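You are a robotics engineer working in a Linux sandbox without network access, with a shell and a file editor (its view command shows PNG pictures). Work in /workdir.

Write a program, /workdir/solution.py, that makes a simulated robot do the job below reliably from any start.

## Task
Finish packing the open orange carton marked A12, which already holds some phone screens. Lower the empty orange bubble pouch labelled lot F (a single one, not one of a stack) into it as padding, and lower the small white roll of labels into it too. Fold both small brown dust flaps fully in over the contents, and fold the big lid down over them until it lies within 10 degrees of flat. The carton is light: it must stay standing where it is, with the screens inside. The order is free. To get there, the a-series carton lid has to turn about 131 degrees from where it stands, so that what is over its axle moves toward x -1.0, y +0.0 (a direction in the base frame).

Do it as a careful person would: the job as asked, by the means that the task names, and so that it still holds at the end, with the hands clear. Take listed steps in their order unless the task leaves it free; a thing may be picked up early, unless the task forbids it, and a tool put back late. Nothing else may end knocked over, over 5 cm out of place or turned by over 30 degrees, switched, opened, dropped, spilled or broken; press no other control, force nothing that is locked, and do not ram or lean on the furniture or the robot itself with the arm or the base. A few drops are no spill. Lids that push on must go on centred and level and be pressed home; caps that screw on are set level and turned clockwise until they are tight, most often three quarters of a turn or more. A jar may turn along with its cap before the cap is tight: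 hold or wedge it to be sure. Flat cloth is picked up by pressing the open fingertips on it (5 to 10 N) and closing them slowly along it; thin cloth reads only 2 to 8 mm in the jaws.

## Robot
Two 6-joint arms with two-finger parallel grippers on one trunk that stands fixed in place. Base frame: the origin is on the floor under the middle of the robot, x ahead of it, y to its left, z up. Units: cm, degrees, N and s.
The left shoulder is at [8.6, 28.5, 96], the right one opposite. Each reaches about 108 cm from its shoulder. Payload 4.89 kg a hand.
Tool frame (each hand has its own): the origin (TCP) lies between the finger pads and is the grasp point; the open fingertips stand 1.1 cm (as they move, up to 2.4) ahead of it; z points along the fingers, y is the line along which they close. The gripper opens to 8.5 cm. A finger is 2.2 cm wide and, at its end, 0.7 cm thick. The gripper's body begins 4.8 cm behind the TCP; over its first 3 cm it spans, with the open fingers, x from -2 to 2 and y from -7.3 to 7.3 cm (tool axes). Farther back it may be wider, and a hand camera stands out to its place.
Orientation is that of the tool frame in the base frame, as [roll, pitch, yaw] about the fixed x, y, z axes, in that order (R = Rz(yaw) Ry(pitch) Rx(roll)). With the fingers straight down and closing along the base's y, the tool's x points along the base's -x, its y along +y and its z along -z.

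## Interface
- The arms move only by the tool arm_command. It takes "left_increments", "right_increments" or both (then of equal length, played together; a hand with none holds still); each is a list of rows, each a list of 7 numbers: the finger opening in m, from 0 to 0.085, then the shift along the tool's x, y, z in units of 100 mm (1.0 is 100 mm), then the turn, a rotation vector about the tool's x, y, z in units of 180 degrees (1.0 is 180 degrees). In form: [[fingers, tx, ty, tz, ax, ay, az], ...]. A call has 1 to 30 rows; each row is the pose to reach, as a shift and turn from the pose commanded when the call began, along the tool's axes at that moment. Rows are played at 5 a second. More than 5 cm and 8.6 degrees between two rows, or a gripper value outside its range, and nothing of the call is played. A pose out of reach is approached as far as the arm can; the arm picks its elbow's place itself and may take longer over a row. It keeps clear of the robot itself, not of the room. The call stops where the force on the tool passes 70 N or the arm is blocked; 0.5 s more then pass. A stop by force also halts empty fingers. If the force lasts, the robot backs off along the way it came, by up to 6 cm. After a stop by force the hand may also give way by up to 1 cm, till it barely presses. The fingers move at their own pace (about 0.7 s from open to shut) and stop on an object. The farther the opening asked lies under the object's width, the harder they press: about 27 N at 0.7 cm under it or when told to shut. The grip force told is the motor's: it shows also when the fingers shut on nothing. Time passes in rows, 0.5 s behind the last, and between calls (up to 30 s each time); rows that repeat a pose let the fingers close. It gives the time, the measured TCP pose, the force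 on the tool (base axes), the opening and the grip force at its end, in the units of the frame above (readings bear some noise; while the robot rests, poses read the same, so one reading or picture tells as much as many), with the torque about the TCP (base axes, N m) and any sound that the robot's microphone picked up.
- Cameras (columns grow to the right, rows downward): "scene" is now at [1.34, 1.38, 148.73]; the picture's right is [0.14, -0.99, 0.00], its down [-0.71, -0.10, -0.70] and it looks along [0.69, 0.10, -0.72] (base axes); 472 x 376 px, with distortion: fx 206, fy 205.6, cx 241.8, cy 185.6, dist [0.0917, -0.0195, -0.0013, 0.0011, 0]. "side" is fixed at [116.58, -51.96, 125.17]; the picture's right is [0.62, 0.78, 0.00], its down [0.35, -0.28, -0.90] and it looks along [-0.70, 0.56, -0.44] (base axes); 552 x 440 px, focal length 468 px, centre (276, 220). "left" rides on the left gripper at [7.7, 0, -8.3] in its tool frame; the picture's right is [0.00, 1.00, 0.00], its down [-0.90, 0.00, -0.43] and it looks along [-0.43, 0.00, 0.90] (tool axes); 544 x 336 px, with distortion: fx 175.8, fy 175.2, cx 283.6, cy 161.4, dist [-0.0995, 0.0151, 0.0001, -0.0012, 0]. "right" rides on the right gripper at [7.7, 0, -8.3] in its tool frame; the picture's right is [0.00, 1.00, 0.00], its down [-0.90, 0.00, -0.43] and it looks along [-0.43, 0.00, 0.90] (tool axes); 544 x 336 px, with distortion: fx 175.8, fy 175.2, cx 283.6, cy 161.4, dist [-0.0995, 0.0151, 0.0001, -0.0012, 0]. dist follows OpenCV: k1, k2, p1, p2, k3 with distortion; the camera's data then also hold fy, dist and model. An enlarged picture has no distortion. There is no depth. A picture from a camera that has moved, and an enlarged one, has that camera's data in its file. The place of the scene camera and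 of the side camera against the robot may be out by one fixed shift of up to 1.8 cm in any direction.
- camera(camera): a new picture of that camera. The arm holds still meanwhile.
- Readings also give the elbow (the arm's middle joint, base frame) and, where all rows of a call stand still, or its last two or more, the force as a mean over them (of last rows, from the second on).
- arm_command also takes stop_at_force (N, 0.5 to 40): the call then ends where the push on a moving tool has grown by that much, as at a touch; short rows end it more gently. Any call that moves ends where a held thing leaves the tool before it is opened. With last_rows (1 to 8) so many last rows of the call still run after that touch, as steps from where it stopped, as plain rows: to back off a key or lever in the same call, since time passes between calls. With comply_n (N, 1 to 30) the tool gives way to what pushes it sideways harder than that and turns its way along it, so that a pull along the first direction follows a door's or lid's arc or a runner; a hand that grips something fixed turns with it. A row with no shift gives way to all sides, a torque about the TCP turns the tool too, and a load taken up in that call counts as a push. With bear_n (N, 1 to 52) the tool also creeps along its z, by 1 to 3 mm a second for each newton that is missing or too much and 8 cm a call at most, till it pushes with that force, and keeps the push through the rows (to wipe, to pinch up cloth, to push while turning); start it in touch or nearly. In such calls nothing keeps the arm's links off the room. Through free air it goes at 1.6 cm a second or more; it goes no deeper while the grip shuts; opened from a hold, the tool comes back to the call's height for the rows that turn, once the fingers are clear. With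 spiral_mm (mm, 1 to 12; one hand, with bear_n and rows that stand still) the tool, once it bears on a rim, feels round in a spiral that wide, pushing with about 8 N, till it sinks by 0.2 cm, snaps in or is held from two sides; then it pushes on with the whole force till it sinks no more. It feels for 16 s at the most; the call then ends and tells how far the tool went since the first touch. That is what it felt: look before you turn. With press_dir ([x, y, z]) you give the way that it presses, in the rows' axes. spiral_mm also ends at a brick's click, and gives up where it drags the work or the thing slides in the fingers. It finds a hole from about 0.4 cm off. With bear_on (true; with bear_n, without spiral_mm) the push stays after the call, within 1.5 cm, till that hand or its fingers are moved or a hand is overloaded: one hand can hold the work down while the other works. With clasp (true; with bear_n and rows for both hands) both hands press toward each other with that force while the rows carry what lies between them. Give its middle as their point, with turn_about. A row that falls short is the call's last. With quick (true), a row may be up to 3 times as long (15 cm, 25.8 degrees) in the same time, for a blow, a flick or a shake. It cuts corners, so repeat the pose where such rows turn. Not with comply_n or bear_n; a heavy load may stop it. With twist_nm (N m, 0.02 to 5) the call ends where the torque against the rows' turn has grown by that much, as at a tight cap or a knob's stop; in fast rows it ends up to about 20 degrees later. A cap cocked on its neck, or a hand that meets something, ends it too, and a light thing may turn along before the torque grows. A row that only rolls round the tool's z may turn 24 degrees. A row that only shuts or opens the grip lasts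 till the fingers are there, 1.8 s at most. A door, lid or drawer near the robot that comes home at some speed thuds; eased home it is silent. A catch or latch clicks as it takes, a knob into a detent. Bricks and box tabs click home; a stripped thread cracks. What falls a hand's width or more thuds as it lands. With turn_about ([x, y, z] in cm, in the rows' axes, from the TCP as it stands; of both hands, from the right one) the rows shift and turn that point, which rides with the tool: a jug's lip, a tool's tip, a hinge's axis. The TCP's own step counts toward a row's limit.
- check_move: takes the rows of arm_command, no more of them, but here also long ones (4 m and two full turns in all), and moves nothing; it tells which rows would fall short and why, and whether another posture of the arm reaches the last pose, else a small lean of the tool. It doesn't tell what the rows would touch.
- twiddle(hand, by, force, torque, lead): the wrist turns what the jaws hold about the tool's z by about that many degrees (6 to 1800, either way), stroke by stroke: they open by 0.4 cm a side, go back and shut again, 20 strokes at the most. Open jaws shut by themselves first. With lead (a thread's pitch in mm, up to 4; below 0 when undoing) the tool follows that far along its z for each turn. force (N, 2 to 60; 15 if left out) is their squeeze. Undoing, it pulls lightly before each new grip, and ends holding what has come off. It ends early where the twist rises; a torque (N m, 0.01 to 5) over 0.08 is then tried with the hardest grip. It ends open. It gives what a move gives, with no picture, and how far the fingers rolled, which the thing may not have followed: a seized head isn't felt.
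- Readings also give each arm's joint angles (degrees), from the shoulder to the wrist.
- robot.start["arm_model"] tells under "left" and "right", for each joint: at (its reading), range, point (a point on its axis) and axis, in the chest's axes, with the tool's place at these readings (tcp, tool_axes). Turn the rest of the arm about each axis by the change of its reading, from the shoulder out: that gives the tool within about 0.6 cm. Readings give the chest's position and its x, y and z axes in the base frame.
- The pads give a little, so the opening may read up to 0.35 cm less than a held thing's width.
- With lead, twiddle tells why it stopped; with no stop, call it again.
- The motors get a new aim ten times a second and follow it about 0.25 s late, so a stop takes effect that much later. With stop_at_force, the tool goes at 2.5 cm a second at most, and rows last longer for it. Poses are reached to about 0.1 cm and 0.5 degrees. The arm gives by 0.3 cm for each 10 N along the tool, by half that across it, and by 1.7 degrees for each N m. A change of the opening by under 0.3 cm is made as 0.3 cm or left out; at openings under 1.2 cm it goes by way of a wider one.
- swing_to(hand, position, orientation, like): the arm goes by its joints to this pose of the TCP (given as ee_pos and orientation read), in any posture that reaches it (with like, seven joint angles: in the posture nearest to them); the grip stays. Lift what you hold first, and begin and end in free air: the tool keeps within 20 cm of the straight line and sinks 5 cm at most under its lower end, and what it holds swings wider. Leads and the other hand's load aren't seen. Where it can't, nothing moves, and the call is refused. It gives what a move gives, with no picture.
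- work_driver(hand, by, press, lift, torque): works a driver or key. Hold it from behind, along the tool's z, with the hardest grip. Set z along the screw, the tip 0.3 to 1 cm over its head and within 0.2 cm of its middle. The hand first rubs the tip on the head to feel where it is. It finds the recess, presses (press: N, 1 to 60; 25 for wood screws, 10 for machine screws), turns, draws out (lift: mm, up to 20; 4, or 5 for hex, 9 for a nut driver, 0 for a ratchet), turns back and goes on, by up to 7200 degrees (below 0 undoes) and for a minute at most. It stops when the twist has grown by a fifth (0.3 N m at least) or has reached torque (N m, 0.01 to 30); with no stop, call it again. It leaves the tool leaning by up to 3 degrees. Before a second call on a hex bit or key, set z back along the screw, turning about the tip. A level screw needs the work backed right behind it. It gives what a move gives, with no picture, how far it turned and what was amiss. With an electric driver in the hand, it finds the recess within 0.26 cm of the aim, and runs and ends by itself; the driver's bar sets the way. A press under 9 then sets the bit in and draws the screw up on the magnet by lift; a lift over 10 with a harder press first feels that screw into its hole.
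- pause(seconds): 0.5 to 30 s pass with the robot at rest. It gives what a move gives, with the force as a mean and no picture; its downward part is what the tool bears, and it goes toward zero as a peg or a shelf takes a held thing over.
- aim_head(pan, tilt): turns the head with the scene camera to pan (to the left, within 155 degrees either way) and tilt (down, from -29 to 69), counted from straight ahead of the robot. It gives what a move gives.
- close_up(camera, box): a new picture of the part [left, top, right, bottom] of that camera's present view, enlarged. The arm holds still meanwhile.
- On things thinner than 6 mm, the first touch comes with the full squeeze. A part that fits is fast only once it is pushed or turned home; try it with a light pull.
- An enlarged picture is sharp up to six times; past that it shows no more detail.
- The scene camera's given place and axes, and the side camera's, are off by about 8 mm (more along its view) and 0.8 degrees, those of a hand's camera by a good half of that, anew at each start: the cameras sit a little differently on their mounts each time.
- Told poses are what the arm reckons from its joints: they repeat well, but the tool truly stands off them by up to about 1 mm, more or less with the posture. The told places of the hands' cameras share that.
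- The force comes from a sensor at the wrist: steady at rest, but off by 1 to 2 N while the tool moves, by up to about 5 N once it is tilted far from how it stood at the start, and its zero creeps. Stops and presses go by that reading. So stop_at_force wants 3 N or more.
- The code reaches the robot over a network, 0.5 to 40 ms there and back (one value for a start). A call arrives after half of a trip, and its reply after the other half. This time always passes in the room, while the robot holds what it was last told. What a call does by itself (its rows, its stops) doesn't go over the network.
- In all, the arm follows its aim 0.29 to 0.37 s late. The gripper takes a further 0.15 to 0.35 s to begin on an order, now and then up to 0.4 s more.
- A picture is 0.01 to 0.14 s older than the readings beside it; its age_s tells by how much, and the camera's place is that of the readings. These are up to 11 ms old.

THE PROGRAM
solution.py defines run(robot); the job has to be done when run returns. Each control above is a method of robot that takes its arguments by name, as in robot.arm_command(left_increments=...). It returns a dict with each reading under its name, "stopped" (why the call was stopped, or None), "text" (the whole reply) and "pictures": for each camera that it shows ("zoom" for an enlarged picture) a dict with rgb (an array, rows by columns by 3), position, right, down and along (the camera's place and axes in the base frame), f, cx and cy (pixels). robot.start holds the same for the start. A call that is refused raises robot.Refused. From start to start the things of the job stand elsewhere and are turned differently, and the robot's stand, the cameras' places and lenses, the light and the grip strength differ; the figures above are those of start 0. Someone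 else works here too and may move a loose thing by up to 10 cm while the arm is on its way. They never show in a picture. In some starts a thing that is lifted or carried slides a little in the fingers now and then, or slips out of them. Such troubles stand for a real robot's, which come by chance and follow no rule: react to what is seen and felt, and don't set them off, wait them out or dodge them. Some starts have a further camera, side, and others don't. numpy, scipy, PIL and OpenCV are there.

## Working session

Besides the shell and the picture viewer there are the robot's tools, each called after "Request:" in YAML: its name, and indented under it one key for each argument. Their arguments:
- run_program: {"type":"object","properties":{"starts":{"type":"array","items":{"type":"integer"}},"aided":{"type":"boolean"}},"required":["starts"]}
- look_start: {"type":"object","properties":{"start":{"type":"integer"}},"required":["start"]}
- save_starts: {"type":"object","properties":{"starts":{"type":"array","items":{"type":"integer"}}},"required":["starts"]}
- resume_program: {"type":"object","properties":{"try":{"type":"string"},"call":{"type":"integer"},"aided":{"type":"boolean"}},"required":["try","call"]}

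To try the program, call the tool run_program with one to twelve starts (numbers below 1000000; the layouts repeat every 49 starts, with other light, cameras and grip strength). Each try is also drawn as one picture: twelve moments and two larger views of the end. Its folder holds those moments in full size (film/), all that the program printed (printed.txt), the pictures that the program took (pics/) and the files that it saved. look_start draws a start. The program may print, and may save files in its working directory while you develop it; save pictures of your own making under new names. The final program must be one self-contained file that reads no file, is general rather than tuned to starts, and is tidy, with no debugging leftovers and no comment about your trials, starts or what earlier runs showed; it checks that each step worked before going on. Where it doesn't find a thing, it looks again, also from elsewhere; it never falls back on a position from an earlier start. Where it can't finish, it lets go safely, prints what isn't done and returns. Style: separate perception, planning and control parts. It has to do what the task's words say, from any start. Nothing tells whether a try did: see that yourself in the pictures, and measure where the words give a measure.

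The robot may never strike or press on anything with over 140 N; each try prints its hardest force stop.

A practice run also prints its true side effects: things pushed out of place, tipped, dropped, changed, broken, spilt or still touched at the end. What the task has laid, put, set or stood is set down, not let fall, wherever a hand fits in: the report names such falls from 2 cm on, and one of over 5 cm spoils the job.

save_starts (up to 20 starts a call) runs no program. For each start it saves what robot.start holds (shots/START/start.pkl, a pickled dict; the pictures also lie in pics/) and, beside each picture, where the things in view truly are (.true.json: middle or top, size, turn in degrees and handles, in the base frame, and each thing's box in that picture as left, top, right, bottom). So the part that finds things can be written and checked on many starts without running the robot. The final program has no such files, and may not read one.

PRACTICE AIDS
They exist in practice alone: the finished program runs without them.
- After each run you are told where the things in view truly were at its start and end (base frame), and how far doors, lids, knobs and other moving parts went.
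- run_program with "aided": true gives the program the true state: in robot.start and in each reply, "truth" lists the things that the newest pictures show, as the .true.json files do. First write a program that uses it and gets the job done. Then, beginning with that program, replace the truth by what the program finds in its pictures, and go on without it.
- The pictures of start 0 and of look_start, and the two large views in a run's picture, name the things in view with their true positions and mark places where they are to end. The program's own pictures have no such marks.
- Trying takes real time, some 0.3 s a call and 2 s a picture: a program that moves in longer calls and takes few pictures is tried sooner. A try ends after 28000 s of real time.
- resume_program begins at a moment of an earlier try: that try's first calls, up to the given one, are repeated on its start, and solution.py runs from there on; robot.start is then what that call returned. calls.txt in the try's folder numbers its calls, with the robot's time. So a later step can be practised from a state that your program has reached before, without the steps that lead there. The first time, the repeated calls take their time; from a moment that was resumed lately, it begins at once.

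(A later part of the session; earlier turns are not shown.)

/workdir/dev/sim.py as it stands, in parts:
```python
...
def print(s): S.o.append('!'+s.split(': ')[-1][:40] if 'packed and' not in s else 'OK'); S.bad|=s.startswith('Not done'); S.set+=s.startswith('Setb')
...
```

View /workdir/runs/031_start9835/film.png

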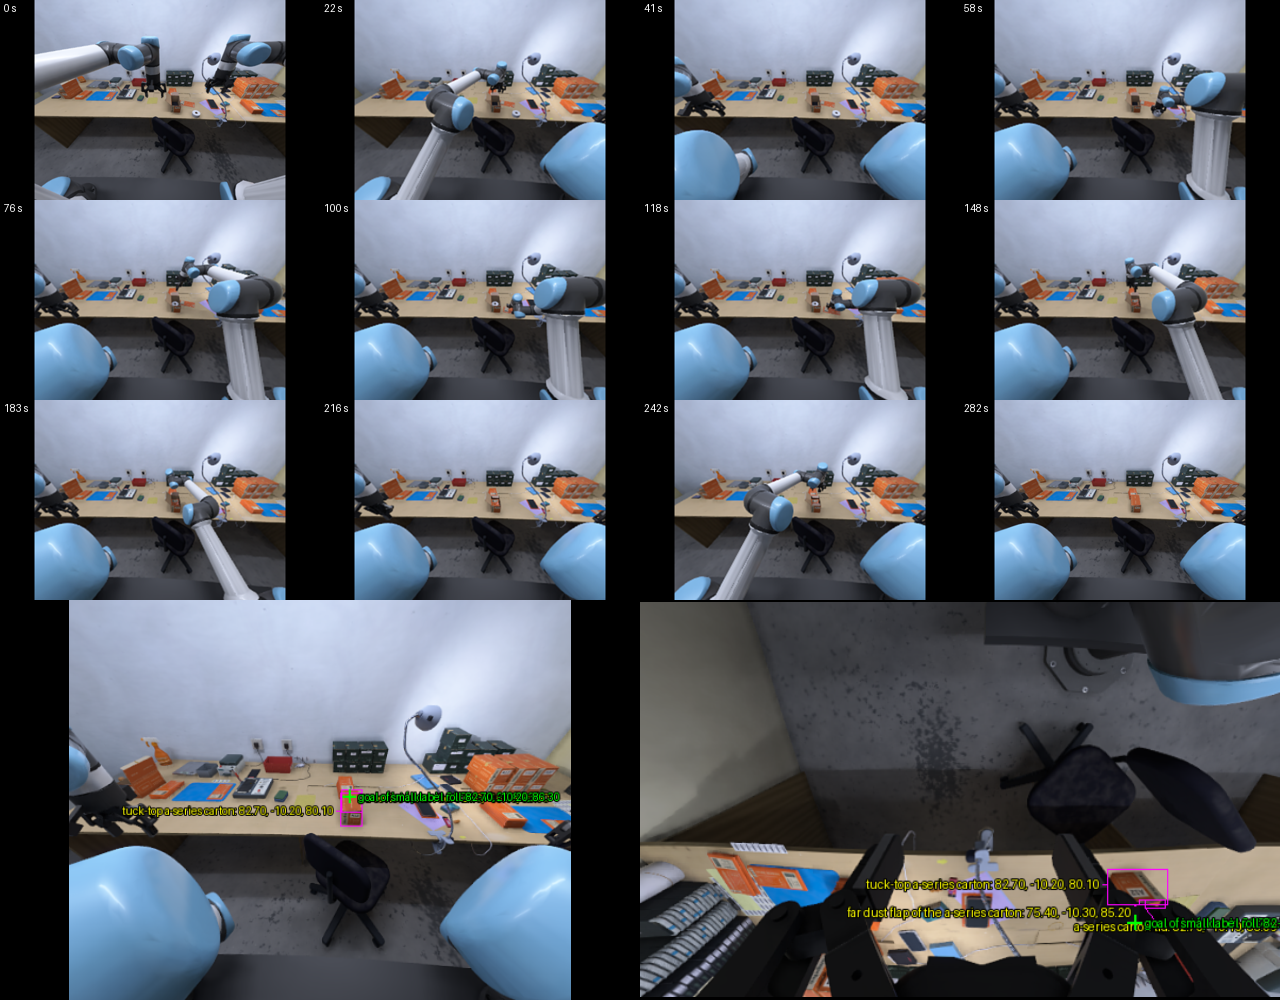

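```bash
cd /workdir && cat > solution.py <<'E'
def run(robot):
    s=robot.start
    print([(k,s[k]) for k in s if k.startswith('right') and k.endswith(('ee_pos','orientation','width','ft_force'))], s.get('stopped'))
    robot.camera(camera='right')
E
```

```text
(no output)
```

Request:
resume_program:
  try: "031_start9835"
  call: 63
  aided: true

```text
start 9835: the program ran to its end; ended at 166 s after 1 calls; force stops 0; side effects: none; picture: runs/032_start9835/film.png
truly, at the start (base frame, cm): lot f pouch middle [88.9, -25.5, 75.4]; tuck-top a-series carton middle [82.8, -10.2, 80.1], turned 90.0 degrees; small label roll middle [70.2, -31.7, 76.8], turned 6.0 degrees; near dust flap of the a-series carton middle [94.1, -10.4, 86.7], turned to 142.1 degrees (shut 0.0, open 150.0); far dust flap of the a-series carton middle [71.5, -10.2, 86.7], turned to 142.1 degrees (shut 0.0, open 150.0); a-series carton lid middle [82.9, -1.5, 88.9], turned to 135.4 degrees (shut 0.0, open 175.0); lamp switch middle [81.1, -37.5, 129.3], turned to 12.0 degrees (shut -12.0, open 12.0); lamp head middle [85.1, -37.5, 128.8], turned to -72.0 degrees (shut 0.0, open -72.0); a-series carton tuck flap middle [82.9, 1.4, 93.3], turned to 18.0 degrees (shut 4.0, open 90.0)
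truly, at the end (base frame, cm): lot f pouch middle [82.2, -10.0, 81.2]; tuck-top a-series carton middle [82.7, -10.2, 80.1], turned 90.0 degrees; small label roll middle [82.8, -10.1, 78.2], turned 95.0 degrees; near dust flap of the a-series carton middle [93.0, -10.4, 87.4], turned to 109.1 degrees (shut 0.0, open 150.0); far dust flap of the a-series carton middle [71.4, -10.2, 86.7], turned to 142.2 degrees (shut 0.0, open 150.0); a-series carton lid middle [82.8, -1.5, 88.9], turned to 135.6 degrees (shut 0.0, open 175.0); bubble pouch middle [106.0, -8.8, 82.1]; bubble pouch middle [106.2, -8.5, 80.3]; a-series carton tuck flap middle [82.8, 1.4, 93.3], turned to 18.0 degrees (shut 4.0, open 90.0); lot f phone screen middle [82.7, -10.2, 76.3], turned 90.0 degrees; left cable hatch middle [107.5, -7.2, 74.2], turned to -0.6 degrees (shut -1.0, open 100.0); rubber band middle [100.0, -27.7, 75.2], turned -55.0 degrees; hatch cable middle [115.9, -7.0, 75.2]; microfibre cloth middle [94.4, 18.7, 75.1], its own corners [[87.5, 25.2, 75.1], [88.1, 12.4, 75.2], [100.9, 12.4, 75.1], [100.3, 25.2, 75.3]], 100% lying open
truly, parts that move: near dust flap of the a-series carton turns from 0 (shut) to 150 (open) degrees: 142.1 at the start, 109.1 to 142.1 on the way, 109.1 at the end; far dust flap of the a-series carton turns from 0 (shut) to 150 (open) degrees: 142.1 at the start, 142.1 to 142.2 on the way, 142.2 at the end; a-series carton lid turns from 0 (shut) to 175 (open) degrees: 135.4 at the start, 135.4 to 135.6 on the way, 135.6 at the end; lamp switch turns from -12 (shut) to 12 (open) degrees: 12 at the start, 12 to 12 on the way, 12 at the end; lamp head turns from 0 (shut) to -72 (open) degrees: -72 at the start, -72 to -72 on the way, -72 at the end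; a-series carton tuck flap turns from 4 (shut) to 90 (open) degrees: 18 at the start, 18 to 18 on the way, 18 at the end; left cable hatch turns from -1 (shut) to 100 (open) degrees: -0.6 at the start, -0.6 to -0.6 on the way, -0.6 at the end; chair seat turns from 0 (shut) to 90 (open) degrees: 0 at the start, 0 to 0 on the way, 0 at the end
[('right_ee_pos', [94.97, -9.63, 90.53]), ('right_orientation', [-160.2, 30.8, -174.9]), ('right_ft_force', [0.4, 1.0, 0.1]), ('right_width', 0.0)] stopped in row 30 (right hand): the force on the tool changed by as much as was asked; the commanded pose now lies on the row's line, as far along as the tool got
```

```bash
cd /workdir && cp dev/final_v3.py solution.py && md5sum solution.py && ls runs/032_start9835/pics
```

```text
d65ab5cf73abdea6d76f729588e126b9  solution.py
085_right.json
085_right.png
```

View /workdir/v/after_lid.png

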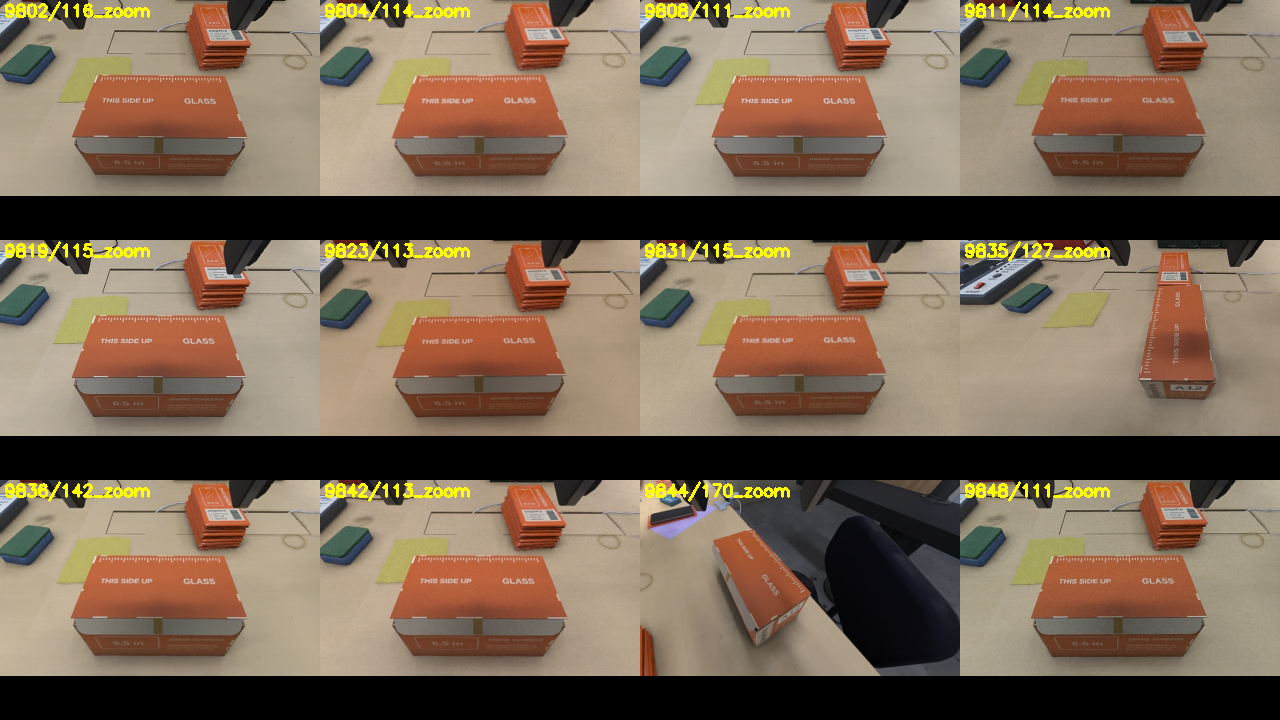

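```bash
cd /workdir && cmp solution.py runs/031_start9848/solution.py && echo "same as the file that ran" && python3 -c "import solution; print(solution.run)" && rm -rf __pycache__ && wc -l solution.py
```

```text
same as the file that ran
<function run at 0x7f2852f3e520>
1624 solution.py
```

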